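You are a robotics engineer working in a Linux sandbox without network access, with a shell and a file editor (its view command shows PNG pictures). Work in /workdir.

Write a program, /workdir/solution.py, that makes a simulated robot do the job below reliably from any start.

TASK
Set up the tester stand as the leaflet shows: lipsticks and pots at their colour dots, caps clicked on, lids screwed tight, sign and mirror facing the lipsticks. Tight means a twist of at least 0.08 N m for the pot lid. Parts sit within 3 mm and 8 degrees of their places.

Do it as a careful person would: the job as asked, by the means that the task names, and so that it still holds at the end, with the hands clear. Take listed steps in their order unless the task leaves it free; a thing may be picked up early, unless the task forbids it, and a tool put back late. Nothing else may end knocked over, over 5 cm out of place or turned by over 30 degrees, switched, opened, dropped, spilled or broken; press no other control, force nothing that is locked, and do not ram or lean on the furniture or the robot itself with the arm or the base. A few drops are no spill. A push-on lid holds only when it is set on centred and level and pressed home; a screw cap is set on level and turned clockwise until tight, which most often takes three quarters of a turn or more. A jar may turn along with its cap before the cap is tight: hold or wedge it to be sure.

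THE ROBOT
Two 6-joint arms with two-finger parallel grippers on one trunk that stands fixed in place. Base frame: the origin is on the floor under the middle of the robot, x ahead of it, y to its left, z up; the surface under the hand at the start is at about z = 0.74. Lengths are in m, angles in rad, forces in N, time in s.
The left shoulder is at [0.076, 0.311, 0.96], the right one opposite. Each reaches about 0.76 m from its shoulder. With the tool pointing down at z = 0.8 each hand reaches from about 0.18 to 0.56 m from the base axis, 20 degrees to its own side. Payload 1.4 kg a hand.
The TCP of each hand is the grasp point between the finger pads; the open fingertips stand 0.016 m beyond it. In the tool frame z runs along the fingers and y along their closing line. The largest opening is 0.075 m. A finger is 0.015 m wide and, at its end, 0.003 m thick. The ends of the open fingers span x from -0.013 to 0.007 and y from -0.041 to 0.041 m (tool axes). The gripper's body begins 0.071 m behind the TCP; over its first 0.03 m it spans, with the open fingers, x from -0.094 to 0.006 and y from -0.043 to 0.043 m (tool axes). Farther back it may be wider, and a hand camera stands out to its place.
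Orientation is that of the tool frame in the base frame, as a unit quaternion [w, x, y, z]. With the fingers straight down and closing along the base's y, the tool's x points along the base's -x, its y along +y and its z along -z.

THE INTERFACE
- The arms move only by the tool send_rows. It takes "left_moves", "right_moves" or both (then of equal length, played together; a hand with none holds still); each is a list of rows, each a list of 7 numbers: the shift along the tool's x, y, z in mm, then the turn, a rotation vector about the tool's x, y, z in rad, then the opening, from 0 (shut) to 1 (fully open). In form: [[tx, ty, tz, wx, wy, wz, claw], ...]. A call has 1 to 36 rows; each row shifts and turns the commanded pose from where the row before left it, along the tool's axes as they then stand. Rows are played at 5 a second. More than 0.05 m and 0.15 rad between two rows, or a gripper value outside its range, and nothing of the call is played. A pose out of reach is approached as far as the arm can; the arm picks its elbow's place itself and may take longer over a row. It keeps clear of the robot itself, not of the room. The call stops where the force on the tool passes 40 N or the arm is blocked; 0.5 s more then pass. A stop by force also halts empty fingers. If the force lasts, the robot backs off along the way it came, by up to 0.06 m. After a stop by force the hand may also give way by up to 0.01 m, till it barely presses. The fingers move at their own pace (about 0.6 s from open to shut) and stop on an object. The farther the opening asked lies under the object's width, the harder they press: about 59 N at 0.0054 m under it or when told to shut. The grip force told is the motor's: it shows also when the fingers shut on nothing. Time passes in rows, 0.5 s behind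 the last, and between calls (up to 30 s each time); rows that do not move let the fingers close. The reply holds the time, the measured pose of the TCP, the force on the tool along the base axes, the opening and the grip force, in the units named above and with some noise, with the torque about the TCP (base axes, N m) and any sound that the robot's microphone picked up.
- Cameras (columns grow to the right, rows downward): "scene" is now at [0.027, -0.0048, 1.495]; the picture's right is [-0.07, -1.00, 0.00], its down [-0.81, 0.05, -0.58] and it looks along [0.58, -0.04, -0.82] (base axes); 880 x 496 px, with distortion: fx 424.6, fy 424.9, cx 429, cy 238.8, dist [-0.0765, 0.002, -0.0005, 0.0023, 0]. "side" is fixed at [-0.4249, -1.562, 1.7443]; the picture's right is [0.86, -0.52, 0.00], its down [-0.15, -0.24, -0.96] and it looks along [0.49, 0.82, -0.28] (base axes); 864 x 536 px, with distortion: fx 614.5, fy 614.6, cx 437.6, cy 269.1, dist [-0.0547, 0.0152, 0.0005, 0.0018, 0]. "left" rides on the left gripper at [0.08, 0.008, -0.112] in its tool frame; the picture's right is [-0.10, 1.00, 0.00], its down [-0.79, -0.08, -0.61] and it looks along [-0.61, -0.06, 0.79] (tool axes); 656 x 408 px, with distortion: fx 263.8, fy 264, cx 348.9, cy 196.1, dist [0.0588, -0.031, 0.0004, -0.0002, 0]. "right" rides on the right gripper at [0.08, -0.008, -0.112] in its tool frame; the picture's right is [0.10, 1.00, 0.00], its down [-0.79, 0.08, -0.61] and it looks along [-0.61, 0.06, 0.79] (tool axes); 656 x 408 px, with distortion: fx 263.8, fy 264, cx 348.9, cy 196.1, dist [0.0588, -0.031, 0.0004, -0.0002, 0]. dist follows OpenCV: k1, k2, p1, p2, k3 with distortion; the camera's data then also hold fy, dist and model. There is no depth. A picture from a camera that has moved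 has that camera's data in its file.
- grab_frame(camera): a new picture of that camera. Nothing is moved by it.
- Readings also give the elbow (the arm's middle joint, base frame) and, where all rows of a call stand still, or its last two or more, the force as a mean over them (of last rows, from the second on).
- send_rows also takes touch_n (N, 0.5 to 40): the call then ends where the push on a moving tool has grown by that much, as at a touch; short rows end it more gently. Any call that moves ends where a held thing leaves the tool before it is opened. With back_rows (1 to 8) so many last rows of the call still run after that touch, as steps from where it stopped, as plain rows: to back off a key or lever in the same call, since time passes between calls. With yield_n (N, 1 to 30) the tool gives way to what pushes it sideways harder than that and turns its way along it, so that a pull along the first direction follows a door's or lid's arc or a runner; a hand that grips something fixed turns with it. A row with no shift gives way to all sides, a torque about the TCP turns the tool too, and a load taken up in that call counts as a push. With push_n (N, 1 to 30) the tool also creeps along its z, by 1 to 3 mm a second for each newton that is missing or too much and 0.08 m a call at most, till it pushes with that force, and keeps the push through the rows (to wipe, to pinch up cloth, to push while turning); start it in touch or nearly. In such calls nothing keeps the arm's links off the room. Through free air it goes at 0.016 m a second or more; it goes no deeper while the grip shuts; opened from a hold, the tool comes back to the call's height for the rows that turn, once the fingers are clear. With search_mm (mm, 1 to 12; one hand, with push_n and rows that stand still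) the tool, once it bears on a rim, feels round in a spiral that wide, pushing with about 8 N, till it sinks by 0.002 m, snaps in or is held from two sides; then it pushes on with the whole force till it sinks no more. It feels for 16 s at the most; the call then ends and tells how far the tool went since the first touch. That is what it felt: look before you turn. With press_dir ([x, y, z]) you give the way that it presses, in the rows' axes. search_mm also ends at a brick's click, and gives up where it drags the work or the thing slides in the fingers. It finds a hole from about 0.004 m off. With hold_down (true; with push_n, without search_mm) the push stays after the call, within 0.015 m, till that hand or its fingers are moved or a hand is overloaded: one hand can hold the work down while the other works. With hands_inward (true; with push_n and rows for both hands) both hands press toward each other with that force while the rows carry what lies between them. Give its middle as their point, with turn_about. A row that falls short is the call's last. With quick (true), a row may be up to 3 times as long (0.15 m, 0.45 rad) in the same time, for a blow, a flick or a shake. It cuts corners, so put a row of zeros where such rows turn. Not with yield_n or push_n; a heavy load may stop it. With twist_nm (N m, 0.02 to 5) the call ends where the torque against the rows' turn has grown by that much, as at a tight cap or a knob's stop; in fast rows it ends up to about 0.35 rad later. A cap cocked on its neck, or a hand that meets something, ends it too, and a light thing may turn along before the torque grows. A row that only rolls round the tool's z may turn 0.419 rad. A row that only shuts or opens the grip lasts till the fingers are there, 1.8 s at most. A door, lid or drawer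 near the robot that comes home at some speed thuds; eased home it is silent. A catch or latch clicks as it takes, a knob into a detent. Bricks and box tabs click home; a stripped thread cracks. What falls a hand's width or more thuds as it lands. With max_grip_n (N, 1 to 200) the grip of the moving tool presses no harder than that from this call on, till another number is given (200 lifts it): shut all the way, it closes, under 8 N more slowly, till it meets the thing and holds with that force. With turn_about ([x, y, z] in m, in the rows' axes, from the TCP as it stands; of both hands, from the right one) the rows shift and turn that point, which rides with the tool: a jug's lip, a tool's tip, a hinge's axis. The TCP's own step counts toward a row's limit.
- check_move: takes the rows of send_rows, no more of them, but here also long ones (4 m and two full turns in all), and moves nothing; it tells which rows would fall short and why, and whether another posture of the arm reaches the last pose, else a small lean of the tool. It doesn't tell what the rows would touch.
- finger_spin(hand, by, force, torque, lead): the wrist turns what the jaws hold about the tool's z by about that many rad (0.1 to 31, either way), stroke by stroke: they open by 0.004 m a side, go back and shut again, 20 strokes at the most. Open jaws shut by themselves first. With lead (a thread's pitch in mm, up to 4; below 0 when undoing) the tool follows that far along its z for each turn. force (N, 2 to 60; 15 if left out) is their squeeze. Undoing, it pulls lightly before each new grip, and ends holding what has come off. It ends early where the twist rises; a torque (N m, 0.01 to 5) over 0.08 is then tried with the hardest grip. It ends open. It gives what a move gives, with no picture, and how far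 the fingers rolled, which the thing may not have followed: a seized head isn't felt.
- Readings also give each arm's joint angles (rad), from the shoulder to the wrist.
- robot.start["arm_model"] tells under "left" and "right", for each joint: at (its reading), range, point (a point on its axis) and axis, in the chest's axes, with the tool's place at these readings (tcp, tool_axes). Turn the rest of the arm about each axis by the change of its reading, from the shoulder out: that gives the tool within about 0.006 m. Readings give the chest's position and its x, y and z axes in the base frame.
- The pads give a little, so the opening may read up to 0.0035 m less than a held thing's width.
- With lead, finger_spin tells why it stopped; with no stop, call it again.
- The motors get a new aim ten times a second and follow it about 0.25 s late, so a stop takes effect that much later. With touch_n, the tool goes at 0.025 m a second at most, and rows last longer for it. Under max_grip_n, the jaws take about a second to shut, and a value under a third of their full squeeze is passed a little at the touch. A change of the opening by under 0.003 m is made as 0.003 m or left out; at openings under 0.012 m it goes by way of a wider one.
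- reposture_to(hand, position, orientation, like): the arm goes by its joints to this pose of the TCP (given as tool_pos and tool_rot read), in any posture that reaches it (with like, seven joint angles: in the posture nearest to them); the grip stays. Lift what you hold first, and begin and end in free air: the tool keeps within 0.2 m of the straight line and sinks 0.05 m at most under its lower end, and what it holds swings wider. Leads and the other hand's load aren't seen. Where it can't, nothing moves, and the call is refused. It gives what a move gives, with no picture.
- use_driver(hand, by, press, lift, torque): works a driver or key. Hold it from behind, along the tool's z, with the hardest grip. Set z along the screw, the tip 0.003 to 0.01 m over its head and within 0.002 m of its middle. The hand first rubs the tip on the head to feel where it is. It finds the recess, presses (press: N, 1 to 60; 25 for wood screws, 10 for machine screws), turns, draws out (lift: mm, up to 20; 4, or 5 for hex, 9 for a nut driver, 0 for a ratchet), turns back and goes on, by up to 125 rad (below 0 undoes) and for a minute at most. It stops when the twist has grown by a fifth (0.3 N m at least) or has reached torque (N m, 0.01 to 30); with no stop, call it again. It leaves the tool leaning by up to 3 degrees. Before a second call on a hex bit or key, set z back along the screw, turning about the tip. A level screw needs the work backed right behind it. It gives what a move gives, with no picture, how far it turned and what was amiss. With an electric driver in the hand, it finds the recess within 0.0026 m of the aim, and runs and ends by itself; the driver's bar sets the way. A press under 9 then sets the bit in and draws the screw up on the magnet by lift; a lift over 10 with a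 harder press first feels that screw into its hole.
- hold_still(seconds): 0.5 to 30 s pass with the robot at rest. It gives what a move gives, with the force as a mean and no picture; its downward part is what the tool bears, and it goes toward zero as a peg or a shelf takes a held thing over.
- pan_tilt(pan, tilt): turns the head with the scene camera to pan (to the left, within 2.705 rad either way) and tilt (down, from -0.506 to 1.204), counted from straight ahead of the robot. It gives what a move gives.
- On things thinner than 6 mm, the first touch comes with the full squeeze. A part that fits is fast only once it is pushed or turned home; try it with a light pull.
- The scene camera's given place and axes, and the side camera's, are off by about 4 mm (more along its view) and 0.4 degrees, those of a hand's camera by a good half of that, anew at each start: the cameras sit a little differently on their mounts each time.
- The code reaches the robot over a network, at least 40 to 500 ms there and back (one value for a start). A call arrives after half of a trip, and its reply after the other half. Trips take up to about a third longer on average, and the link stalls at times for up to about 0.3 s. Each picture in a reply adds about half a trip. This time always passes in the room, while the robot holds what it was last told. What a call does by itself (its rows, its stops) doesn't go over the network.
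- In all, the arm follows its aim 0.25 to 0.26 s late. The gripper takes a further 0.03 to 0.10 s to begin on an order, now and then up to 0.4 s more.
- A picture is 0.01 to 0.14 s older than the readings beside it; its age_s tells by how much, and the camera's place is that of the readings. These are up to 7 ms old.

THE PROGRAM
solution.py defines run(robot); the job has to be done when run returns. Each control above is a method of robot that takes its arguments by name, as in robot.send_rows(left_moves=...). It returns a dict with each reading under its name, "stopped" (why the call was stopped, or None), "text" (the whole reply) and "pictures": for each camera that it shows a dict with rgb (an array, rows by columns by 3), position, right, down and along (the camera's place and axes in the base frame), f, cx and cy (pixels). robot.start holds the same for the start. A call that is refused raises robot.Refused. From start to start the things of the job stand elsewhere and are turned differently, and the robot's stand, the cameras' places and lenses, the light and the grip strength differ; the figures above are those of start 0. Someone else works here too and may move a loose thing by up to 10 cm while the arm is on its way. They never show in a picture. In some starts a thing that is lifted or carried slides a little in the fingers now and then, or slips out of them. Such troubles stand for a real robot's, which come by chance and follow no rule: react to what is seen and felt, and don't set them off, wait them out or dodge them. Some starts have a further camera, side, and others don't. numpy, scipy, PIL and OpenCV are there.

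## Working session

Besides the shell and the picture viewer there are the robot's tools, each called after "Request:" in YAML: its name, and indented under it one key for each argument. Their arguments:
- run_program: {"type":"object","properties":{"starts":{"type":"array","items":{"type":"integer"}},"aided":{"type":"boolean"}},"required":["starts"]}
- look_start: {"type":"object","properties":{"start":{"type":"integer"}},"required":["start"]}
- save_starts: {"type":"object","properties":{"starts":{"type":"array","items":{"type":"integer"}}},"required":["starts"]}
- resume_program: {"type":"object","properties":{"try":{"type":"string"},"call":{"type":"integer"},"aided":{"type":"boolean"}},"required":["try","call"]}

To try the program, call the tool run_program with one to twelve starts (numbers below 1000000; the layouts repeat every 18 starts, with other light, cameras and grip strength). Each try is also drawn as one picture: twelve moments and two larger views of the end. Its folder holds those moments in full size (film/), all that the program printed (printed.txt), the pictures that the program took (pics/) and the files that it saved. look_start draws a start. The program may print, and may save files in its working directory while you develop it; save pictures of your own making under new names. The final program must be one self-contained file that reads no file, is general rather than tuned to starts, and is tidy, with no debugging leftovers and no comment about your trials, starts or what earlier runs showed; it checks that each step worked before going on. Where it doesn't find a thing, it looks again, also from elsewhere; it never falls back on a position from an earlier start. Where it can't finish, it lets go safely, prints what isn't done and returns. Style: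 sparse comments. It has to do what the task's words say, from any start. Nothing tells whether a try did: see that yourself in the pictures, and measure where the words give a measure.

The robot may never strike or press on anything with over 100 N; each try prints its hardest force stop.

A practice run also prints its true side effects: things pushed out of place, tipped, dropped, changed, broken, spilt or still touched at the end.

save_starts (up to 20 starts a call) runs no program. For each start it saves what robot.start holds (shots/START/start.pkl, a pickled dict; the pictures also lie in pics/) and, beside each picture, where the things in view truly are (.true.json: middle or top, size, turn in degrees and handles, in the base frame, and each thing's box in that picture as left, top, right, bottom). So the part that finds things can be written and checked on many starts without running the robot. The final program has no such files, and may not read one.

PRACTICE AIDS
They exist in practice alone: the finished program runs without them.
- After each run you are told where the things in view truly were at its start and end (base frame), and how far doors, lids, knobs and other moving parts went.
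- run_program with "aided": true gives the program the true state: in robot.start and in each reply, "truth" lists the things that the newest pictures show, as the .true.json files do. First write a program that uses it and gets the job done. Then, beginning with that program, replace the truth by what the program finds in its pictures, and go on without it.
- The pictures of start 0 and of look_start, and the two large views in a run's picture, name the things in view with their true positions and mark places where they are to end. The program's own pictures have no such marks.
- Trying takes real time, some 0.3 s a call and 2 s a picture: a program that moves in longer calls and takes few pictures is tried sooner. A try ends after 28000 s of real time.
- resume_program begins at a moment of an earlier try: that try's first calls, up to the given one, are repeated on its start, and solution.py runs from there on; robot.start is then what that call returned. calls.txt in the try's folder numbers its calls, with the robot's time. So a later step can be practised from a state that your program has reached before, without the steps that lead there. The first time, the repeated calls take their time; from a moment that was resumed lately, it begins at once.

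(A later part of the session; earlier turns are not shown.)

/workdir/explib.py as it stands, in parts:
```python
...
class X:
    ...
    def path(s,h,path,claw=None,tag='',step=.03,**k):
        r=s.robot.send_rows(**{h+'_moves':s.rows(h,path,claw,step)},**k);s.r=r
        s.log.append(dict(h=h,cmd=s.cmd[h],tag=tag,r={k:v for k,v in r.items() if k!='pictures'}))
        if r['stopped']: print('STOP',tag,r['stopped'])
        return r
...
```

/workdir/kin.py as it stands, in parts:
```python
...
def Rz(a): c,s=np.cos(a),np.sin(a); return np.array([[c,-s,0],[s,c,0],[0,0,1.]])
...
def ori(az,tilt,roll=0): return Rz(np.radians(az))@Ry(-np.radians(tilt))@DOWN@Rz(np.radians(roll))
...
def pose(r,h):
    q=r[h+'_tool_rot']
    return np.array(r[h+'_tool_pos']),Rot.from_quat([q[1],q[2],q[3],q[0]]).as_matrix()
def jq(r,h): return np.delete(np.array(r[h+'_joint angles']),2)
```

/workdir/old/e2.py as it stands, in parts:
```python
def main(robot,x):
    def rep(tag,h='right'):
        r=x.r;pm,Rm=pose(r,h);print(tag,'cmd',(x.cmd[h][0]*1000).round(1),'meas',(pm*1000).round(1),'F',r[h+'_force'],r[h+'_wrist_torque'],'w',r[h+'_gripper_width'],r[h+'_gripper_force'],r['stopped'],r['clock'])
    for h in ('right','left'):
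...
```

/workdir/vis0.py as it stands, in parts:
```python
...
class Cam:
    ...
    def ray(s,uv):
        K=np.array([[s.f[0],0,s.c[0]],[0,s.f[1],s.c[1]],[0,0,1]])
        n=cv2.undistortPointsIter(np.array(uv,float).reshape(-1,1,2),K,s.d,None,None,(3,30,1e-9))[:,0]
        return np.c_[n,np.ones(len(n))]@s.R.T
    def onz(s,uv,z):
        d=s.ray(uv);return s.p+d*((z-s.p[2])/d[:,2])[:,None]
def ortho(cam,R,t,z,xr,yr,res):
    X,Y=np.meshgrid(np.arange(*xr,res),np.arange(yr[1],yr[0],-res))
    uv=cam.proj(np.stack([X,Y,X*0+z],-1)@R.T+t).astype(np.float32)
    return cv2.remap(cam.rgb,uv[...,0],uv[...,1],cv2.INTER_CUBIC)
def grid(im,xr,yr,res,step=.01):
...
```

View /workdir/v/a.png

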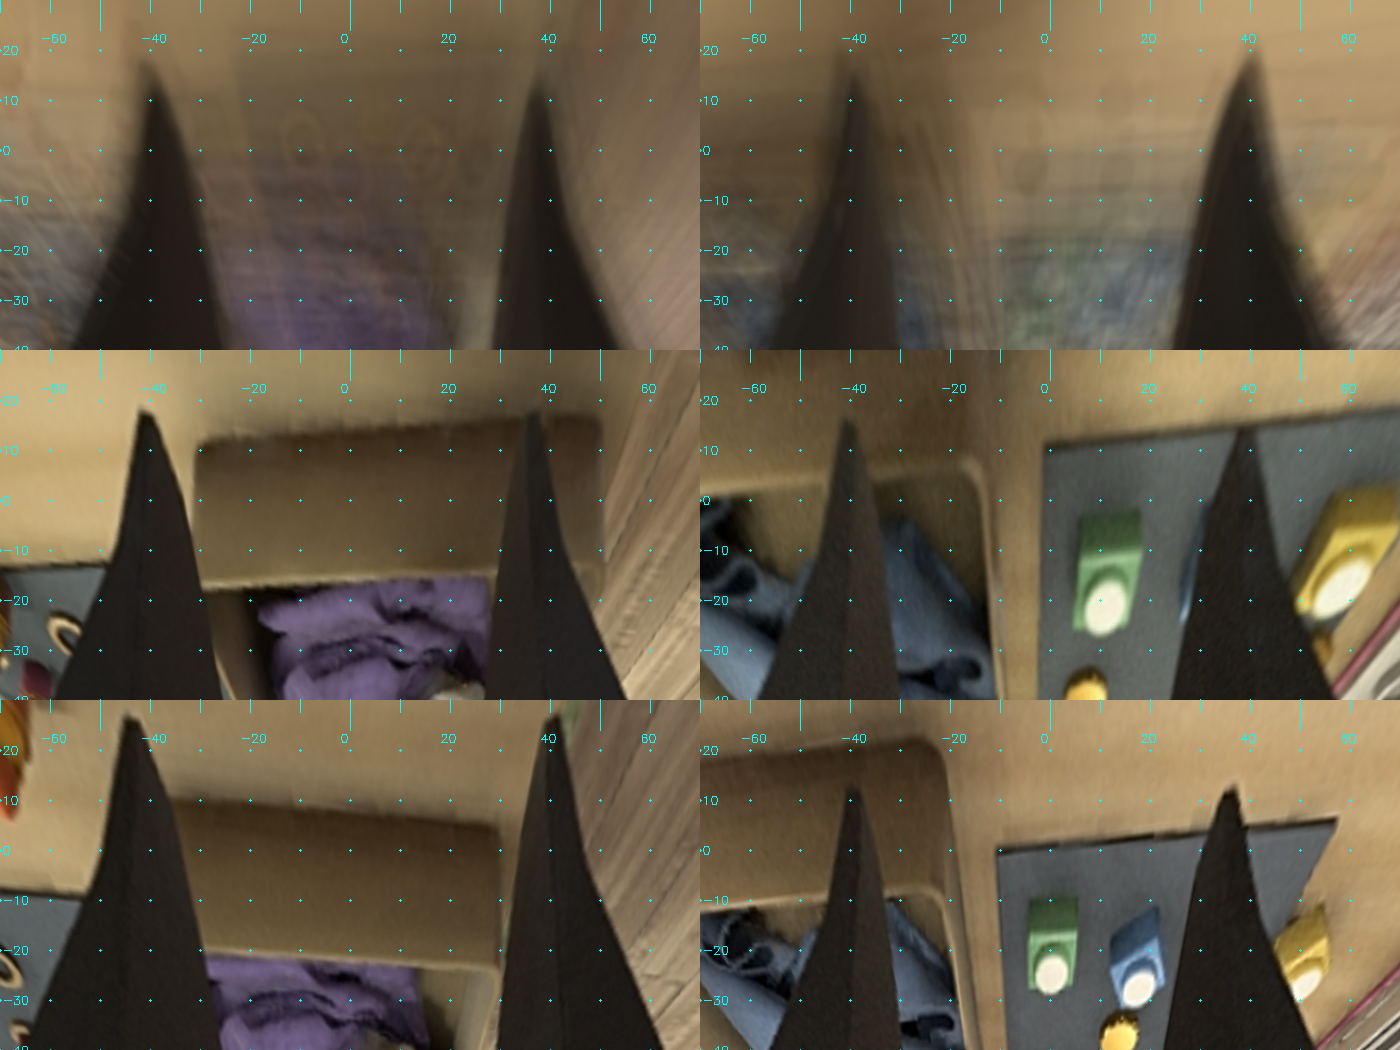

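```bash
cd /workdir; cat > src/a_base.py <<'E'
"""Sets up the tester stand: pots and lids, swab cup, lipsticks and caps, mirror and sign."""
import itertools

import cv2
import numpy as np
from scipy.spatial.transform import Rotation

cv2.setNumThreads(1)

MM = 0.001
TABLE = 0.74
EX, EY, EZ = np.eye(3)


class Setback(Exception):
    """A step did not work and can be tried again."""


# ---------------------------------------------------------------- geometry

def rot(vector):
    return cv2.Rodrigues(np.asarray(vector, float))[0]


def rotvec(R):
    return Rotation.from_matrix(R).as_rotvec()


def frame(p=(0, 0, 0), R=np.eye(3)):
    T = np.eye(4)
    T[:3, :3], T[:3, 3] = R, p
    return T


def twist(x):
    return frame(x[:3], rot(x[3:]))


def untwist(T):
    return np.r_[T[:3, 3], rotvec(T[:3, :3])]


def inv(T):
    return frame(-T[:3, 3] @ T[:3, :3], T[:3, :3].T)


def apply(T, points):
    return points @ T[:3, :3].T + T[:3, 3]


def shifted(T, by):
    return frame(T[:3, 3] + by, T[:3, :3])


def upright(x, y, z, yaw=0.0):
    return frame((x, y, z), rot(yaw * EZ))


def heading(v):
    return np.arctan2(v[1], v[0])


def wrap(angle, period=2 * np.pi):
    return (angle + period / 2) % period - period / 2


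def norm(v):
    return np.linalg.norm(v, axis=-1)


def unit(v):
    return v / np.maximum(norm(v), 1e-12)[..., None]


def pointing(azimuth, tilt, roll=0.0):
    """Tool axes with the fingers leaning from straight down toward the azimuth."""
    return rot(azimuth * EZ) @ rot((np.pi - tilt) * EY) @ rot(roll * EZ)


def gauss_newton(residual, x, steps):
    for _ in range(steps):
        r = residual(x)
        J = np.stack([(residual(x + 1e-6 * e) - r) / 1e-6 for e in np.eye(len(x))], 1)
        x = x - np.linalg.lstsq(J, r, rcond=None)[0]
    return x, J


E
cat > src/b_arm.py <<'E'
# ---------------------------------------------------------------- arms

UPPER, FORE, ELBOW = 0.264, np.hypot(0.245, 0.06), np.arctan2(0.06, 0.245)
WRIST_TO_TCP = frame((0.1663, 0, -0.044), rot(np.pi / 2 * EY))
Q_LOW = np.array([-2.2, -1.48, 0.32, -1.49, 0.09, -2.0])
Q_HIGH = np.array([2.2, 2.0, 2.98, 1.49, 3.05, 2.0])
Q_MIDDLE = np.array([0.3, 0.6, 1.4, 0.8, 1.57, 0])
BACKLASH = np.array([3.5, 1.1, 0.3, 0.6, 1.9, 1.3]) * 1e-3
# joint offsets, joint gains, shift and lean of the shoulder, shift and turn of the camera
CALIBRATION_SIGMA = np.array([0.04] * 6 + [0.006] * 6 + [0.007] * 3 + [0.01] * 2 + [0.003] * 3 + [0.005] * 3)
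OPEN = 0.075
FAST, SLOW, CREEP = 0.036, 0.012, 0.003


def forward(side, q):
    T = frame((0.06, -0.3 * side, 0.96), rot(side * q[0] * EZ)) @ frame(0.02 * EX, rot(q[1] * EY))
    T = T @ frame(UPPER * EZ, rot((q[2] - np.pi / 2) * EY)) @ frame((0.245, 0, 0.06), rot(q[3] * EY))
    return T @ frame(0.074 * EX, rot(side * (np.pi / 2 - q[4]) * EZ) @ rot(side * q[5] * EX)) @ WRIST_TO_TCP


def backward(side, T):
    wrist = T @ inv(WRIST_TO_TCP)
    w = wrist[:3, 3] - (0.06, -0.3 * side, 0.96)
    azimuth = heading(w)
    R = rot(-azimuth * EZ) @ wrist[:3, :3]
    pitch, yaw = np.arctan2(-R[2, 0], R[0, 0]), np.arcsin(np.clip(R[1, 0], -1, 1))
    roll = np.arctan2(-R[1, 2], R[1, 1])
    x, z = np.hypot(w[0], w[1]) - 0.02 - 0.074 * np.cos(pitch), w[2] + 0.074 * np.sin(pitch)
    d = np.hypot(x, z)
    if not 0.08 < d < UPPER + FORE:
        return None
    shoulder = np.arctan2(x, z) - np.arccos((UPPER ** 2 + d * d - FORE ** 2) / (2 * UPPER * d))
    elbow = np.pi + ELBOW - np.arccos((UPPER ** 2 + FORE ** 2 - d * d) / (2 * UPPER * FORE))
    return np.array([side * azimuth, shoulder, elbow, pitch - shoulder - elbow + np.pi / 2,
                     np.pi / 2 - side * yaw, side * roll])


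class Arm:
    """Joint-wise control that takes out the joints' friction, on a model calibrated by the hand camera."""

    def __init__(self, robot, name):
        self.robot, self.name = robot, name
        self.side = s = -1 if name == "left" else 1
        axes = np.array([[0.0973 * s, 0.9953, 0], [-0.7869, 0.0769 * s, -0.6123], [-0.6094, 0.0596 * s, 0.7907]])
        self.nominal_mount = frame((0.08, -0.008 * s, -0.112), rot(rotvec(axes.T)))
        self.x = np.zeros(len(CALIBRATION_SIGMA))
        self.lag = np.array([[-0.007, -0.026, -0.024, -0.013, -0.009, -0.014],
                             [0.007, 0.026, 0.012, 0.013, 0.009, 0.014]])
        self.read(robot.start)
        self.command, self.opening = self.q.copy(), self.width
        self.held = None

    def read(self, reply):
        self.reply = reply
        self.width = reply[self.name + "_gripper_width"]
        self.force = np.array(reply[self.name + "_force"])
        q, p = np.delete(reply[self.name + "_joint angles"], 2), reply[self.name + "_tool_pos"]
        self.q = gauss_newton(lambda y: np.r_[(forward(self.side, y)[:3, 3] - p) * 4, y - q], q, 1)[0]

    def drag(self):
        return np.tanh((self.command - self.q) / 0.005)

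    def shoulder(self, x):
        at = np.array([0.06, -0.3 * self.side, 0.96])
        return frame(at + x[12:15], rot(np.r_[x[15:17], 0])) @ frame(-at)

    def mount(self, x=None):
        return self.nominal_mount @ twist((self.x if x is None else x)[17:])

    def model(self, q, drag, x=None):
        x = self.x if x is None else x
        return self.shoulder(x) @ forward(self.side, q + x[:6] + x[6:12] * (q - Q_MIDDLE) - BACKLASH * drag)

    def pose(self):
        return self.model(self.q, self.drag())

    def joints(self, T):
        """The readings at which the tool truly has this pose, or None if it is out of reach."""
        q = backward(self.side, inv(self.shoulder(self.x)) @ T)
        if q is None:
            return None
        q = (q - self.x[:6] + self.x[6:12] * Q_MIDDLE) / (1 + self.x[6:12])
        return q if (q > Q_LOW).all() and (q < Q_HIGH).all() else None

    def send(self, commands, **options):
        """Plays one row for each joint command."""
        for first in range(0, len(commands), 36):
            chunk = commands[first:first + 36]
            poses = [forward(self.side, q) for q in [self.command, *chunk]]
            claw = float(np.clip(self.opening / OPEN, 0, 1))
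            rows = [(untwist(inv(a) @ b) * [1e3, 1e3, 1e3, 1, 1, 1]).tolist() + [claw]
                    for a, b in zip(poses, poses[1:])]
            reply = self.robot.send_rows(**{self.name + "_moves": rows}, **options)
            self.command = chunk[-1]
            self.read(reply)
            if reply["stopped"]:
                self.anchor()
                return reply["stopped"]
        return None

    def anchor(self):
        """Makes the command known again after the robot has changed it by itself."""
        self.command = np.clip(self.q, Q_LOW, Q_HIGH)
        T = forward(self.side, self.command)
        self.read(self.robot.reposture_to(
            hand=self.name, position=T[:3, 3].tolist(), like=np.insert(self.command, 2, 0).tolist(),
            orientation=np.roll(Rotation.from_matrix(T[:3, :3]).as_quat(), 1).tolist()))

    def between(self, a, b, step, ease):
        A, B = forward(self.side, a), forward(self.side, b)
        rows = max(norm(B[:3, 3] - A[:3, 3]) / step, norm(rotvec(A[:3, :3].T @ B[:3, :3])) / min(0.12, step * 8),
                   np.abs(b - a).max() / 0.16, 1e-3)
        at = np.linspace(0, 1, int(np.ceil(rows)) + 1)[1:]
        if ease and rows > 1:
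            at = np.r_[at[:-1], 1 - 0.4 * at[0], 1 - 0.1 * at[0], 1]
        return [a + (b - a) * t for t in at]

    def drive(self, path, step, **options):
        """Goes through joint targets; each joint is commanded ahead by what its friction takes."""
        commands, start = [self.command], self.q
        last, lead = self.q, self.command - self.q
        for i, q in enumerate(path):
            moving = np.abs(q - last) > 1e-4
            ahead = np.where(moving, np.where(q > last, self.lag[1], self.lag[0]), lead)
            if step < FAST and np.abs(ahead - lead).max() > 0.01:
                commands.append(last + ahead)
            commands += self.between(commands[-1], q + ahead, step, i == len(path) - 1 and step > CREEP)
            start, last, lead = last, q, ahead
        stopped = self.send(commands[1:], **options)
        if not stopped and step > CREEP:
            self.learn(last - start)
        return stopped

    def learn(self, asked):
        lead = self.command - self.q
        for j in np.flatnonzero(np.abs(asked) > 1e-4):
            way = int(asked[j] > 0)
            if abs(lead[j] - self.lag[way, j]) < 0.015:
                self.lag[way, j] += 0.6 * (lead[j] - self.lag[way, j])

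    def move(self, poses, step=FAST, **options):
        path = [self.joints(T) for T in poses]
        if any(q is None for q in path):
            raise Setback("a pose is out of reach")
        stopped = self.drive(path, step, **options)
        if stopped:
            raise Setback("the arm was stopped: " + stopped)

    def aim(self, T, point):
        """Joints that bring a point of the tool to its place in T; the wrist takes what is too fine for the arm."""
        goal = self.joints(T)
        if goal is None:
            raise Setback("a pose is out of reach")
        change = goal + BACKLASH * self.drag() - self.q
        change[np.abs(change) < (0.009, 0.003, 0.005, 0, 0, 0.012)] = 0

        def miss(wrist):
            dq = np.r_[change[:3], wrist, change[5]]
            drag = np.where(np.abs(dq) > 0.001, np.sign(dq), self.drag())
            return (apply(self.model(self.q + dq, drag), point) - apply(T, point))[:2]

        change[3:5] = gauss_newton(miss, change[3:5], 2)[0]
        change[np.abs(change) < 0.0008] = 0
        return self.q + change

    def settle(self, T, point=np.zeros(3), tolerance=0.5 * MM, tries=5):
        for _ in range(tries):
            miss = apply(self.pose(), point) - apply(T, point)
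            if norm(miss[:2]) < tolerance and abs(miss[2]) < 1 * MM + tolerance:
                break
            if self.drive([self.aim(T, point)], SLOW):
                raise Setback("the arm was stopped")
        return apply(self.pose(), point) - apply(T, point)

    def line(self, T, step=SLOW, **options):
        """Goes straight to T; joints that would hardly move are left alone."""
        start = self.pose()
        d = untwist(inv(start) @ T)
        count = int(norm(d[:3]) / 0.03 + norm(d[3:]) / 0.3) + 1
        path = [self.joints(start @ twist(d * i / count)) for i in range(count + 1)]
        if any(q is None for q in path):
            raise Setback("a pose is out of reach")
        change = np.array(path[1:]) - path[0]
        change[:, np.abs(change).max(0) < (0.004, 0.002, 0.002, 0.001, 0.001, 0.008)] = 0
        return self.drive(self.q + change, step, **options)

    def grip(self, opening, force=200, rows=1):
        self.opening = opening
        self.send([self.command] * rows, max_grip_n=force)
        return self.width

    def look(self):
        picture = self.robot.grab_frame(camera=self.name)["pictures"][self.name]
        view = View(picture)
        q = backward(self.side, view.T @ inv(self.nominal_mount))
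        if q is not None and np.abs(q - self.q).max() < 0.05:
            self.q = q
        view.q, view.drag, view.width = self.q, self.drag(), self.width
        view.tool = self.pose()
        view.T = view.tool @ self.mount()
        view.hide_fingers()
        return view


E
cat > src/c_view.py <<'E'
# ---------------------------------------------------------------- pictures

# along the finger: z, x of its slanted back, its thickness
FINGER = np.array([[16, -3, 2], [3, -12, 4], [-12, -24, 7], [-34, -44, 13], [-47, -66, 18], [-56, -94, 21],
                   [-71, -94, 22]]) * MM
FINGER_FRONT = 6 * MM


def sample(image, uv):
    flat = uv.reshape(-1, uv.shape[-2], 2).astype(np.float32)
    values = cv2.remap(image, flat, None, cv2.INTER_LINEAR, borderMode=cv2.BORDER_REPLICATE)
    return values.reshape(uv.shape[:-1] + image.shape[2:])


class View:
    """A picture with the pose T of its camera (x right, y down, z ahead)."""

    def __init__(self, picture):
        axes = np.array([picture["right"], picture["down"], picture["along"]]).T
        self.T = frame(picture["position"], rot(rotvec(axes)))
        self.f = np.array([picture["f"], picture.get("fy", picture["f"])])
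        self.c = np.array([picture["cx"], picture["cy"]])
        self.dist = picture.get("dist", [0] * 5)
        self.rgb = picture["rgb"]
        self.free = np.zeros(self.rgb.shape[:2], np.uint8)
        self.free[3:-3, 3:-3] = 1

    def project(self, points):
        Q = (points - self.T[:3, 3]) @ self.T[:3, :3]
        depth = np.maximum(Q[..., 2], 0.01)
        x, y = Q[..., 0] / depth, Q[..., 1] / depth
        k1, k2, p1, p2 = self.dist[:4]
        r = np.minimum(x * x + y * y, 2.6)
        gain = 1 + k1 * r + k2 * r * r + 2 * (p1 * y + p2 * x)
        return np.stack([x * gain + p2 * r, y * gain + p1 * r], -1) * self.f + self.c

    def sees(self, points):
        return sample(self.free, self.project(points)) > 0

    def hide(self, points, margin=3):
        hull = cv2.convexHull(np.clip(self.project(points), -3000, 3000).astype(np.int32))
        cv2.fillConvexPoly(self.free, hull, 0)
        cv2.polylines(self.free, [hull], True, 0, 2 * margin)

    def hide_fingers(self):
        for side in (-1, 1):
            for pair in zip(FINGER, FINGER[1:]):
                self.hide(apply(self.tool, np.array([[x, side * (self.width / 2 + y), z] for z, back, thick in pair
                                                     for x in (FINGER_FRONT, back) for y in (0, thick)])), 5)
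        body = itertools.product((-0.094, 0.008), (-0.05, 0.05), (-0.06, -0.1))
        self.hide(apply(self.tool, np.array(list(body))))

    def grey(self):
        return cv2.GaussianBlur(self.rgb.astype(np.float32).mean(2), (0, 0), 0.6)


def straight_edge(a, b, bright, count):
    """Rows of point, tangent and the way to the brighter side."""
    a, b = np.array(a) * MM, np.array(b) * MM
    along = np.linspace(0.1, 0.9, count) if count < 8 else np.linspace(0.04, 0.96, count)
    return np.c_[a + along[:, None] * (b - a), np.tile(np.r_[unit(b - a), bright], (count, 1))]


def round_edge(centre, radius, bright, count):
    a = (np.arange(count) + 0.5) * 2 * np.pi / count
    out = np.c_[np.cos(a), np.sin(a), 0 * a]
    return np.c_[(out * radius + centre) * MM, np.cross(EZ, out), out * bright]


def box_edge(x0, x1, y0, y1, z, bright, nx, ny):
    return np.vstack([straight_edge((x0, y0, z), (x1, y0, z), -bright * EY, nx),
                      straight_edge((x0, y1, z), (x1, y1, z), bright * EY, nx),
                      straight_edge((x0, y0, z), (x0, y1, z), -bright * EX, ny),
                      straight_edge((x1, y0, z), (x1, y1, z), bright * EX, ny)])


def behind_boxes(points, eye, boxes):
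    d = eye - points
    d = np.where(np.abs(d) < 1e-9, 1e-9, d)[:, None]
    t0, t1 = (boxes[:, 0] + 2e-4 - points[:, None]) / d, (boxes[:, 1] - 2e-4 - points[:, None]) / d
    enter, leave = np.minimum(t0, t1).max(2), np.maximum(t0, t1).min(2)
    return ((enter < leave) & (leave > 0) & (enter < 1)).any(1)


def image_edges(view, edges, T):
    uv = view.project(apply(T, edges[:, :3]))
    tangent = unit(view.project(apply(T, edges[:, :3] + 1e-4 * edges[:, 3:6])) - uv)
    normal = tangent[:, ::-1] * (1, -1)
    bright = view.project(apply(T, edges[:, :3] + 1e-4 * edges[:, 6:])) - uv
    return uv, normal * np.sign((bright * normal).sum(1))[:, None]


def nearest_peak(strength, offsets, reach):
    """For each profile of edge strengths, the offset and height of the peak that is strong and near."""
    inner = strength[:, 1:-1]
    peaks = (inner >= strength[:, 2:]) & (inner >= strength[:, :-2])
    merit = np.where(peaks, np.sqrt(np.maximum(inner, 0)) * np.exp(-0.5 * (offsets[1:-1] / reach) ** 2), 0)
    i, rows = merit.argmax(1) + 1, np.arange(len(merit))
    a, b, c = strength[rows, i - 1], strength[rows, i], strength[rows, i + 1]
    fraction = 0.5 * (a - c) / np.minimum(a - 2 * b + c, -1e-6)
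    return offsets[i] + fraction * (offsets[1] - offsets[0]), np.where(merit.max(1) > 0, b, 0)


def fit_edges(view, edges, T, prior, sigma, reaches):
    """Fits the pose of an edge model; returns it, its information matrix and the share of edges found."""
    grey = view.grey()
    stiffness = np.diag(np.asarray(sigma) ** -2.0)
    for reach in reaches:
        uv, normal = image_edges(view, edges, T)
        offsets = np.arange(-reach - 1, reach + 1.01, 0.5)
        profile = sample(grey, uv[:, None] + offsets[:, None] * normal[:, None])
        miss, height = nearest_peak(profile[:, 2:] - profile[:, :-2], offsets[1:-1], reach)
        J = np.stack([((view.project(apply(T @ twist(1e-5 * e), edges[:, :3])) - uv) * normal).sum(1) / 1e-5
                      for e in np.eye(6)], 1)
        away, step = untwist(inv(prior) @ T), np.zeros(6)
        for _ in range(5):
            weight = np.clip((height - 1.5) / 10, 0, 1) / (1 + (4 * (miss - J @ step) / reach) ** 2) ** 2
            H = J.T @ (J * weight[:, None])
            step = np.linalg.solve(H + stiffness, J.T @ (weight * miss) - stiffness @ away)
        T = T @ twist(step)
    return T, H, np.mean((np.abs(miss) < 0.7) & (height > 2.5))


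def slide_edges(view, edges, poses, reach):
    """Of the poses, the one whose edges match best after a shift in the picture; and that shift."""
    smooth = cv2.GaussianBlur(np.log(view.grey() + 20), (0, 0), 1.3)
    gradient = np.dstack([cv2.Sobel(smooth, cv2.CV_32F, 1, 0), cv2.Sobel(smooth, cv2.CV_32F, 0, 1)])
    gradient *= (view.free / (norm(gradient) + 0.25))[..., None]
    gx, gy = np.pad(gradient.transpose(2, 0, 1), ((0, 0), (reach, reach), (reach, reach)))
    size, best = 2 * reach + 1, (-np.inf,)
    for T in poses:
        uv, normal = image_edges(view, edges, T)
        inside = (uv > 0).all(1) & (uv < np.array(view.free.shape[::-1]) - 1).all(1)
        score = np.zeros((size, size), np.float32)
        for (u, v), (a, b) in zip(uv[inside].round().astype(int), normal[inside].tolist()):
            score += a * gx[v:v + size, u:u + size] + b * gy[v:v + size, u:u + size]
        if score.max() > best[0]:
            best = score.max(), T, np.array(np.unravel_index(score.argmax(), score.shape))[::-1] - reach
    return best[1:]


E
cat > lib.py <<'E'
import glob,pickle,time,sys,os,json
for _f in sorted(glob.glob('/workdir/src/[a-y]_*.py')): exec(compile(open(_f).read(),_f,'exec'))
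np.set_printoptions(precision=4,suppress=True,linewidth=170)
def show(im,name='v/a.png'): cv2.imwrite('/workdir/'+name,im[...,::-1])
def start(s): return pickle.load(open(f'/workdir/shots/{s}/start.pkl','rb'))
class FakeStart:
    def __init__(s,st): s.start=st
def dots(im,uv,z,col=(0,255,0),r=1):
    for u in uv.reshape(-1,2): cv2.circle(im,tuple(int(a) for a in ((u+.5)*z-.5).round()),r,col,-1)
def zoom(im,z): return cv2.resize(im,None,fx=z,fy=z,interpolation=cv2.INTER_CUBIC)
def tile(ims,cols):
    H=max(i.shape[0] for i in ims);W=max(i.shape[1] for i in ims)
    ims=[cv2.copyMakeBorder(i,0,H-i.shape[0],0,W-i.shape[1],0) for i in ims]
    while len(ims)%cols: ims.append(ims[0]*0)
    return np.vstack([np.hstack(ims[i:i+cols]) for i in range(0,len(ims),cols)])
E
cat > t.py <<'E'
from lib import *
import kin
# checks of kinematics and nominal mount
for run in ('004_start10','004_start6'):
  log,pics=pickle.load(open(f'runs/{run}/log.pkl','rb'))
  for h in ('left','right'):
    d=[];m=[]
    for p in pics:
        if p['cam']!=h: continue
        a=Arm(FakeStart(p['r']),h);v=View(p['pic']);q=backward(a.side,v.T@inv(a.nominal_mount))
        qr=kin.jq(p['r'],h);pp,R=kin.pose(p['r'],h)
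        d.append(np.r_[q-qr,forward(a.side,qr)[:3,3]-pp,(forward(a.side,qr)[:3,3]-pp)@R]);m.append(untwist(inv(a.nominal_mount)@inv(frame(pp,R))@v.T))
    print(h,np.mean(d,0)*1e3,np.std(d,0)*1e3,np.mean(m,0)*1e3,np.std(m,0)*1e3,sep='\n')
print(p['r']);print(pointing(.3,.2,.1)-kin.ori(*np.degrees([.3,.2,.1])))
E
python t.py
```

```text
left
[ 1.1744  4.0458 -4.251   1.3256 -0.035   0.9753 -0.0482 -0.1216  0.1125 -0.0811 -0.1453 -0.0693]
[0.8553 1.8415 3.724  2.1327 0.8722 0.8238 0.2586 0.3015 0.3691 0.2923 0.3481 0.291 ]
[-0.5873 -0.1596  0.7287  0.829  -0.6216  0.0184]
[0.2501 0.3798 0.2868 0.8606 1.0147 0.6238]
right
[-1.5515  0.8576 -2.6113  2.646  -0.5111 -1.5928  0.013   0.0212 -0.0122 -0.0024 -0.0324 -0.0049]
[1.0846 1.585  2.5511 1.4676 0.78   1.0151 0.2544 0.2403 0.269  0.3127 0.2116 0.2279]
[-0.3897  0.4986  0.0307  0.9807  0.1948  0.1619]
[0.3124 0.3828 0.4415 0.8576 0.9575 1.0518]
left
[ 1.3566  6.1618 -7.1604  2.8315  0.8868  1.9172 -0.0092 -0.0277  0.0386 -0.0282 -0.0356 -0.0395]
[1.0825 2.5703 5.6347 3.5043 0.6769 0.8939 0.3371 0.3264 0.36   0.3742 0.361  0.2796]
[-0.7171 -0.2097  0.957   0.9409  0.7207 -0.0782]
[0.2547 0.397  0.3657 0.8193 1.0185 0.8741]
right
[-2.2161  1.5894 -4.027   2.6646 -1.8417 -3.1627 -0.0349  0.0062 -0.0473  0.0458 -0.042   0.0173]
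[1.2032 1.8729 2.9501 2.1341 0.6863 1.1725 0.2769 0.2756 0.2631 0.2919 0.279  0.2411]
[-0.5341  0.5743  0.1806  0.4074  1.1467  0.2104]
[0.3294 0.4393 0.5548 1.1202 0.9783 0.8924]
{'stopped': None, 'text': "clock: 385.9\nleft_tool_pos: [0.2554, 0.457, 0.9797]\nleft_tool_rot: [-0.006, -0.016, 1.0, 0.005]\nleft_force: [-3.0, -2.3, -2.3]\nleft_wrist_torque: [0.0, 0.02, 0.08]\nleft_gripper_width: 0.075\nleft_gripper_force: 0.0\nleft_joint angles: [-0.576, 0.059, 0.0, 1.768, 1.319, 1.587, -0.545]\nleft_elbow: [0.0901, 0.3188, 1.224]\nright_tool_pos: [0.2617, -0.4635, 0.9814]\nright_tool_rot: [0.004, 0.002, 1.0, -0.006]\nright_force: [0.0, 1.0, -1.2]\nright_wrist_torque: [-0.03, 0.0, -0.04]\nright_gripper_width: 0.075\nright_gripper_force: 0.0\nright_joint angles: [-0.585, 0.073, 0.0, 1.744, 1.311, 1.576, -0.581]\nright_elbow: [0.093, -0.3219, 1.2229]\nleft joints allow a turn about the tool's z of: [1.396, -2.793]\nchest position: [-0.0, 0.0, 0.96]\nchest axes: [[1.0, 0.0, 0.0], [0.0, 1.0, 0.0], [0.0, 0.0, 1.0]]\nhead pan, tilt: [-0.138, 1.025]", 'clock': 385.9, 'left_tool_pos': [0.2554, 0.457, 0.9797], 'left_tool_rot': [-0.006, -0.016, 1.0, 0.005], 'left_force': [-3.0, -2.3, -2.3], 'left_wrist_torque': [0.0, 0.02, 0.08], 'left_gripper_width': 0.075, 'left_gripper_force': 0.0, 'left_joint angles': [-0.576, 0.059, 0.0, 1.768, 1.319, 1.587, -0.545], 'left_elbow': [0.0901, 0.3188, 1.224], 'right_tool_pos': [0.2617, -0.4635, 0.9814], 'right_tool_rot': [0.004, 0.002, 1.0, -0.006], 'right_force': [0.0, 1.0, -1.2], 'right_wrist_torque': [-0.03, 0.0, -0.04], 'right_gripper_width': 0.075, 'right_gripper_force': 0.0, 'right_joint angles': [-0.585, 0.073, 0.0, 1.744, 1.311, 1.576, -0.581], 'right_elbow': [0.093, -0.3219, 1.2229], "left joints allow a turn about the tool's z of": [1.396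, -2.793], 'chest position': [-0.0, 0.0, 0.96], 'chest axes': [[1.0, 0.0, 0.0], [0.0, 1.0, 0.0], [0.0, 0.0, 1.0]], 'head pan, tilt': [-0.138, 1.025], 'truth': [{'name': 'tester stand', 'centre': [0.526, -0.065, 0.76], 'size': [0.28, 0.15, 0.04], 'yaw': 165.0, 'tilt': 0, 'foot_top_z': [0.74, 0.78]}, {'name': 'tester lipstick', 'centre': [0.53, 0.165, 0.78], 'size': [0.019, 0.019, 0.068], 'yaw': -90.0, 'tilt': 0, 'foot_top_z': [0.746, 0.814]}, {'name': 'tester lipstick', 'centre': [0.3, 0.301, 0.774], 'size': [0.019, 0.019, 0.068], 'yaw': -157.0, 'tilt': 0, 'foot_top_z': [0.74, 0.808]}, {'name': 'tester lipstick', 'centre': [0.489, 0.083, 0.78], 'size': [0.019, 0.019, 0.068], 'yaw': -69.0, 'tilt': 0, 'foot_top_z': [0.746, 0.814]}, {'name': 'tester lipstick', 'centre': [0.537, 0.248, 0.78], 'size': [0.019, 0.019, 0.068], 'yaw': -138.0, 'tilt': 0, 'foot_top_z': [0.746, 0.814]}, {'name': 'tester lipstick', 'centre': [0.449, 0.229, 0.78], 'size': [0.019, 0.019, 0.068], 'yaw': 110.0, 'tilt': 0, 'foot_top_z': [0.746, 0.814]}, {'name': 'cream pot', 'centre': [0.475, -0.44, 0.764], 'size': [0.036, 0.036, 0.036], 'yaw': -90.0, 'tilt': 0, 'foot_top_z': [0.746, 0.782]}, {'name': 'cream pot', 'centre': [0.485, -0.265, 0.764], 'size': [0.036, 0.036, 0.036], 'yaw': 15.0, 'tilt': 0, 'foot_top_z': [0.746, 0.782]}, {'name': 'cream pot', 'centre': [0.479, -0.333, 0.764], 'size': [0.036, 0.036, 0.036], 'yaw': 154.0, 'tilt': 0, 'foot_top_z': [0.746, 0.782]}, {'name': 'swab cup', 'centre': [0.629, -0.266, 0.78], 'size': [0.034, 0.034, 0.069], 'yaw': 87.0, 'tilt': 0, 'foot_top_z': [0.746, 0.815]}, {'name': 'tester sign', 'centre': [0.655, 0.19, 0.796], 'size': [0.15, 0.004, 0.1], 'yaw': -90.0, 'tilt': 0, 'foot_top_z': [0.746, 0.846]}, {'name': 'tester mirror', 'centre': [0.655, -0.415, 0.796],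 'size': [0.08, 0.004, 0.1], 'yaw': -90.0, 'tilt': 0, 'foot_top_z': [0.746, 0.846]}, {'name': 'lipstick cap', 'centre': [0.572, 0.294, 0.756], 'size': [0.02, 0.02, 0.043], 'yaw': -79.0, 'tilt': 90, 'foot_top_z': [0.746, 0.766]}, {'name': 'lipstick cap', 'centre': [0.607, 0.224, 0.756], 'size': [0.02, 0.02, 0.043], 'yaw': -103.0, 'tilt': 90, 'foot_top_z': [0.746, 0.766]}, {'name': 'lipstick cap', 'centre': [0.569, 0.154, 0.756], 'size': [0.02, 0.02, 0.043], 'yaw': 124.0, 'tilt': 90, 'foot_top_z': [0.746, 0.766]}, {'name': 'lipstick cap', 'centre': [0.613, 0.103, 0.756], 'size': [0.02, 0.02, 0.043], 'yaw': 96.0, 'tilt': 90, 'foot_top_z': [0.746, 0.766]}]}
[[-0. -0.  0.]
 [-0.  0.  0.]
 [-0.  0.  0.]]
```

```bash
cd /workdir; python - <<'E'
import re
s=open('src/b_arm.py').read()
s=s.replace('''        picture = self.robot.grab_frame(camera=self.name)["pictures"][self.name]
        view = View(picture)
        q = backward(self.side, view.T @ inv(self.nominal_mount))
        if q is not None and np.abs(q - self.q).max() < 0.05:
            self.q = q
''','''        view = View(self.robot.grab_frame(camera=self.name)["pictures"][self.name])
''')
open('src/b_arm.py','w').write(s)
E
cat > t.py <<'E'
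from lib import *
import vis0
st=start(0);c=vis0.Cam(st['pictures']['side']);print(c.p)
a=zoom(st['pictures']['side']['rgb'][150:450,250:750],3)
v=View(st['pictures']['side'])
def L(im,v,P,z,off=(0,0),col=(0,255,0)): dots(im,v.project(np.array(P))-off,z,col,2)
L(a,v,[[x,-.73,.74] for x in np.arange(0,1,.05)],3,(250,150))
L(a,v,[[.72+t*np.sin(.3),-.3,.74+t*np.cos(.3)] for t in np.arange(0,.31,.03)],3,(250,150))
show(a)
E
python t.py
```

```text
[-0.4249 -1.562   1.7443]
```

View /workdir/v/a.png

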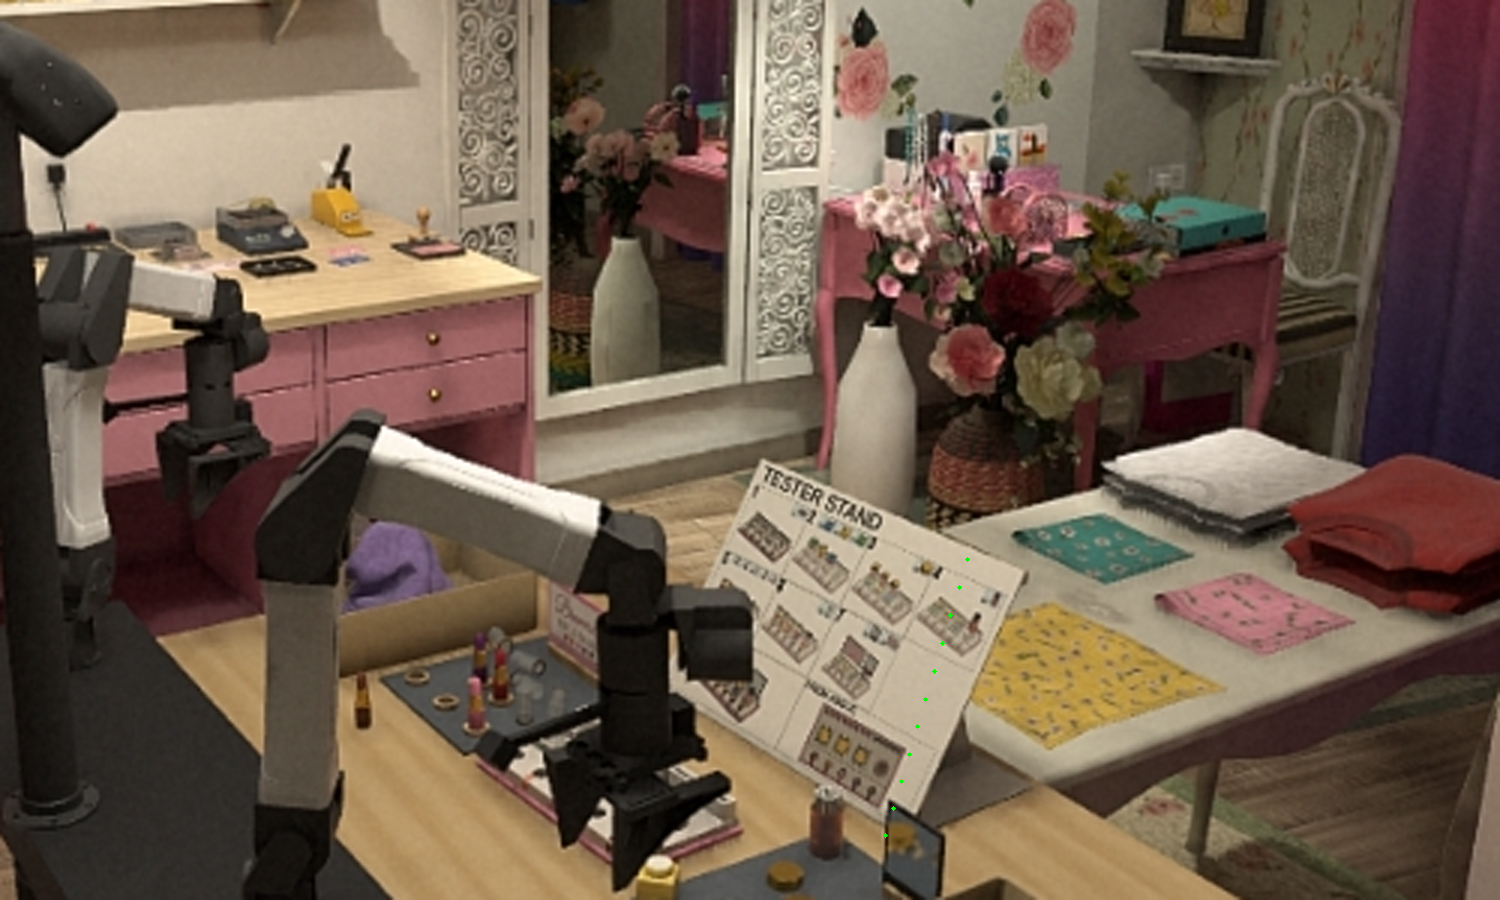

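```bash
cd /workdir; cat > t.py <<'E'
from vis0 import *
st=pickle.load(open('shots/0/start.pkl','rb'));a=Cam(st['pictures']['scene']);b=Cam(st['pictures']['side'])
def tri(*obs):
    A=np.zeros((3,3));B=np.zeros(3)
    for c,u in obs:
        d=c.ray([u])[0];d/=np.linalg.norm(d);M=np.eye(3)-np.outer(d,d);A+=M;B+=M@c.p
    return np.linalg.solve(A,B)
Z=lambda u,v:(250+u/3,150+v/3)
print(tri((a,(350,49)),(b,Z(762,460))),tri((a,(541,39)),(b,Z(1024,571))),tri((a,(537,174)),(b,Z(912,820))))
print('plate',tri((a,(125,434)),(b,Z(122,600))),a.onz([(125,434),(400,419),(712,397)],.893))
print('box',tri((a,(268,181)),(b,Z(535,572))))
o=[]
for s in (0,3,5,10,11,14,16,17):
    c=Cam(pickle.load(open(f'shots/{s}/start.pkl','rb'))['pictures']['scene'])
    im=ortho(c,Rz(-np.pi/2),np.zeros(3),.74,(-.7,.8),(.1,.95),.0022);o.append(grid(im,(-.7,.8),(.1,.95),.0022,.1))
show(np.vstack([np.hstack(o[i:i+2]) for i in range(0,8,2)]))
E
python t.py
```

```text
[0.8642 0.1069 1.0043] [ 0.8879 -0.3061  1.0021] [ 0.7376 -0.3155  0.7519]
plate [0.1631 0.4398 0.8464] [[ 0.1509  0.4085  0.893 ]
 [ 0.1576  0.0262  0.893 ]
 [ 0.1506 -0.4164  0.893 ]]
box [0.6611 0.2993 0.8314]
```

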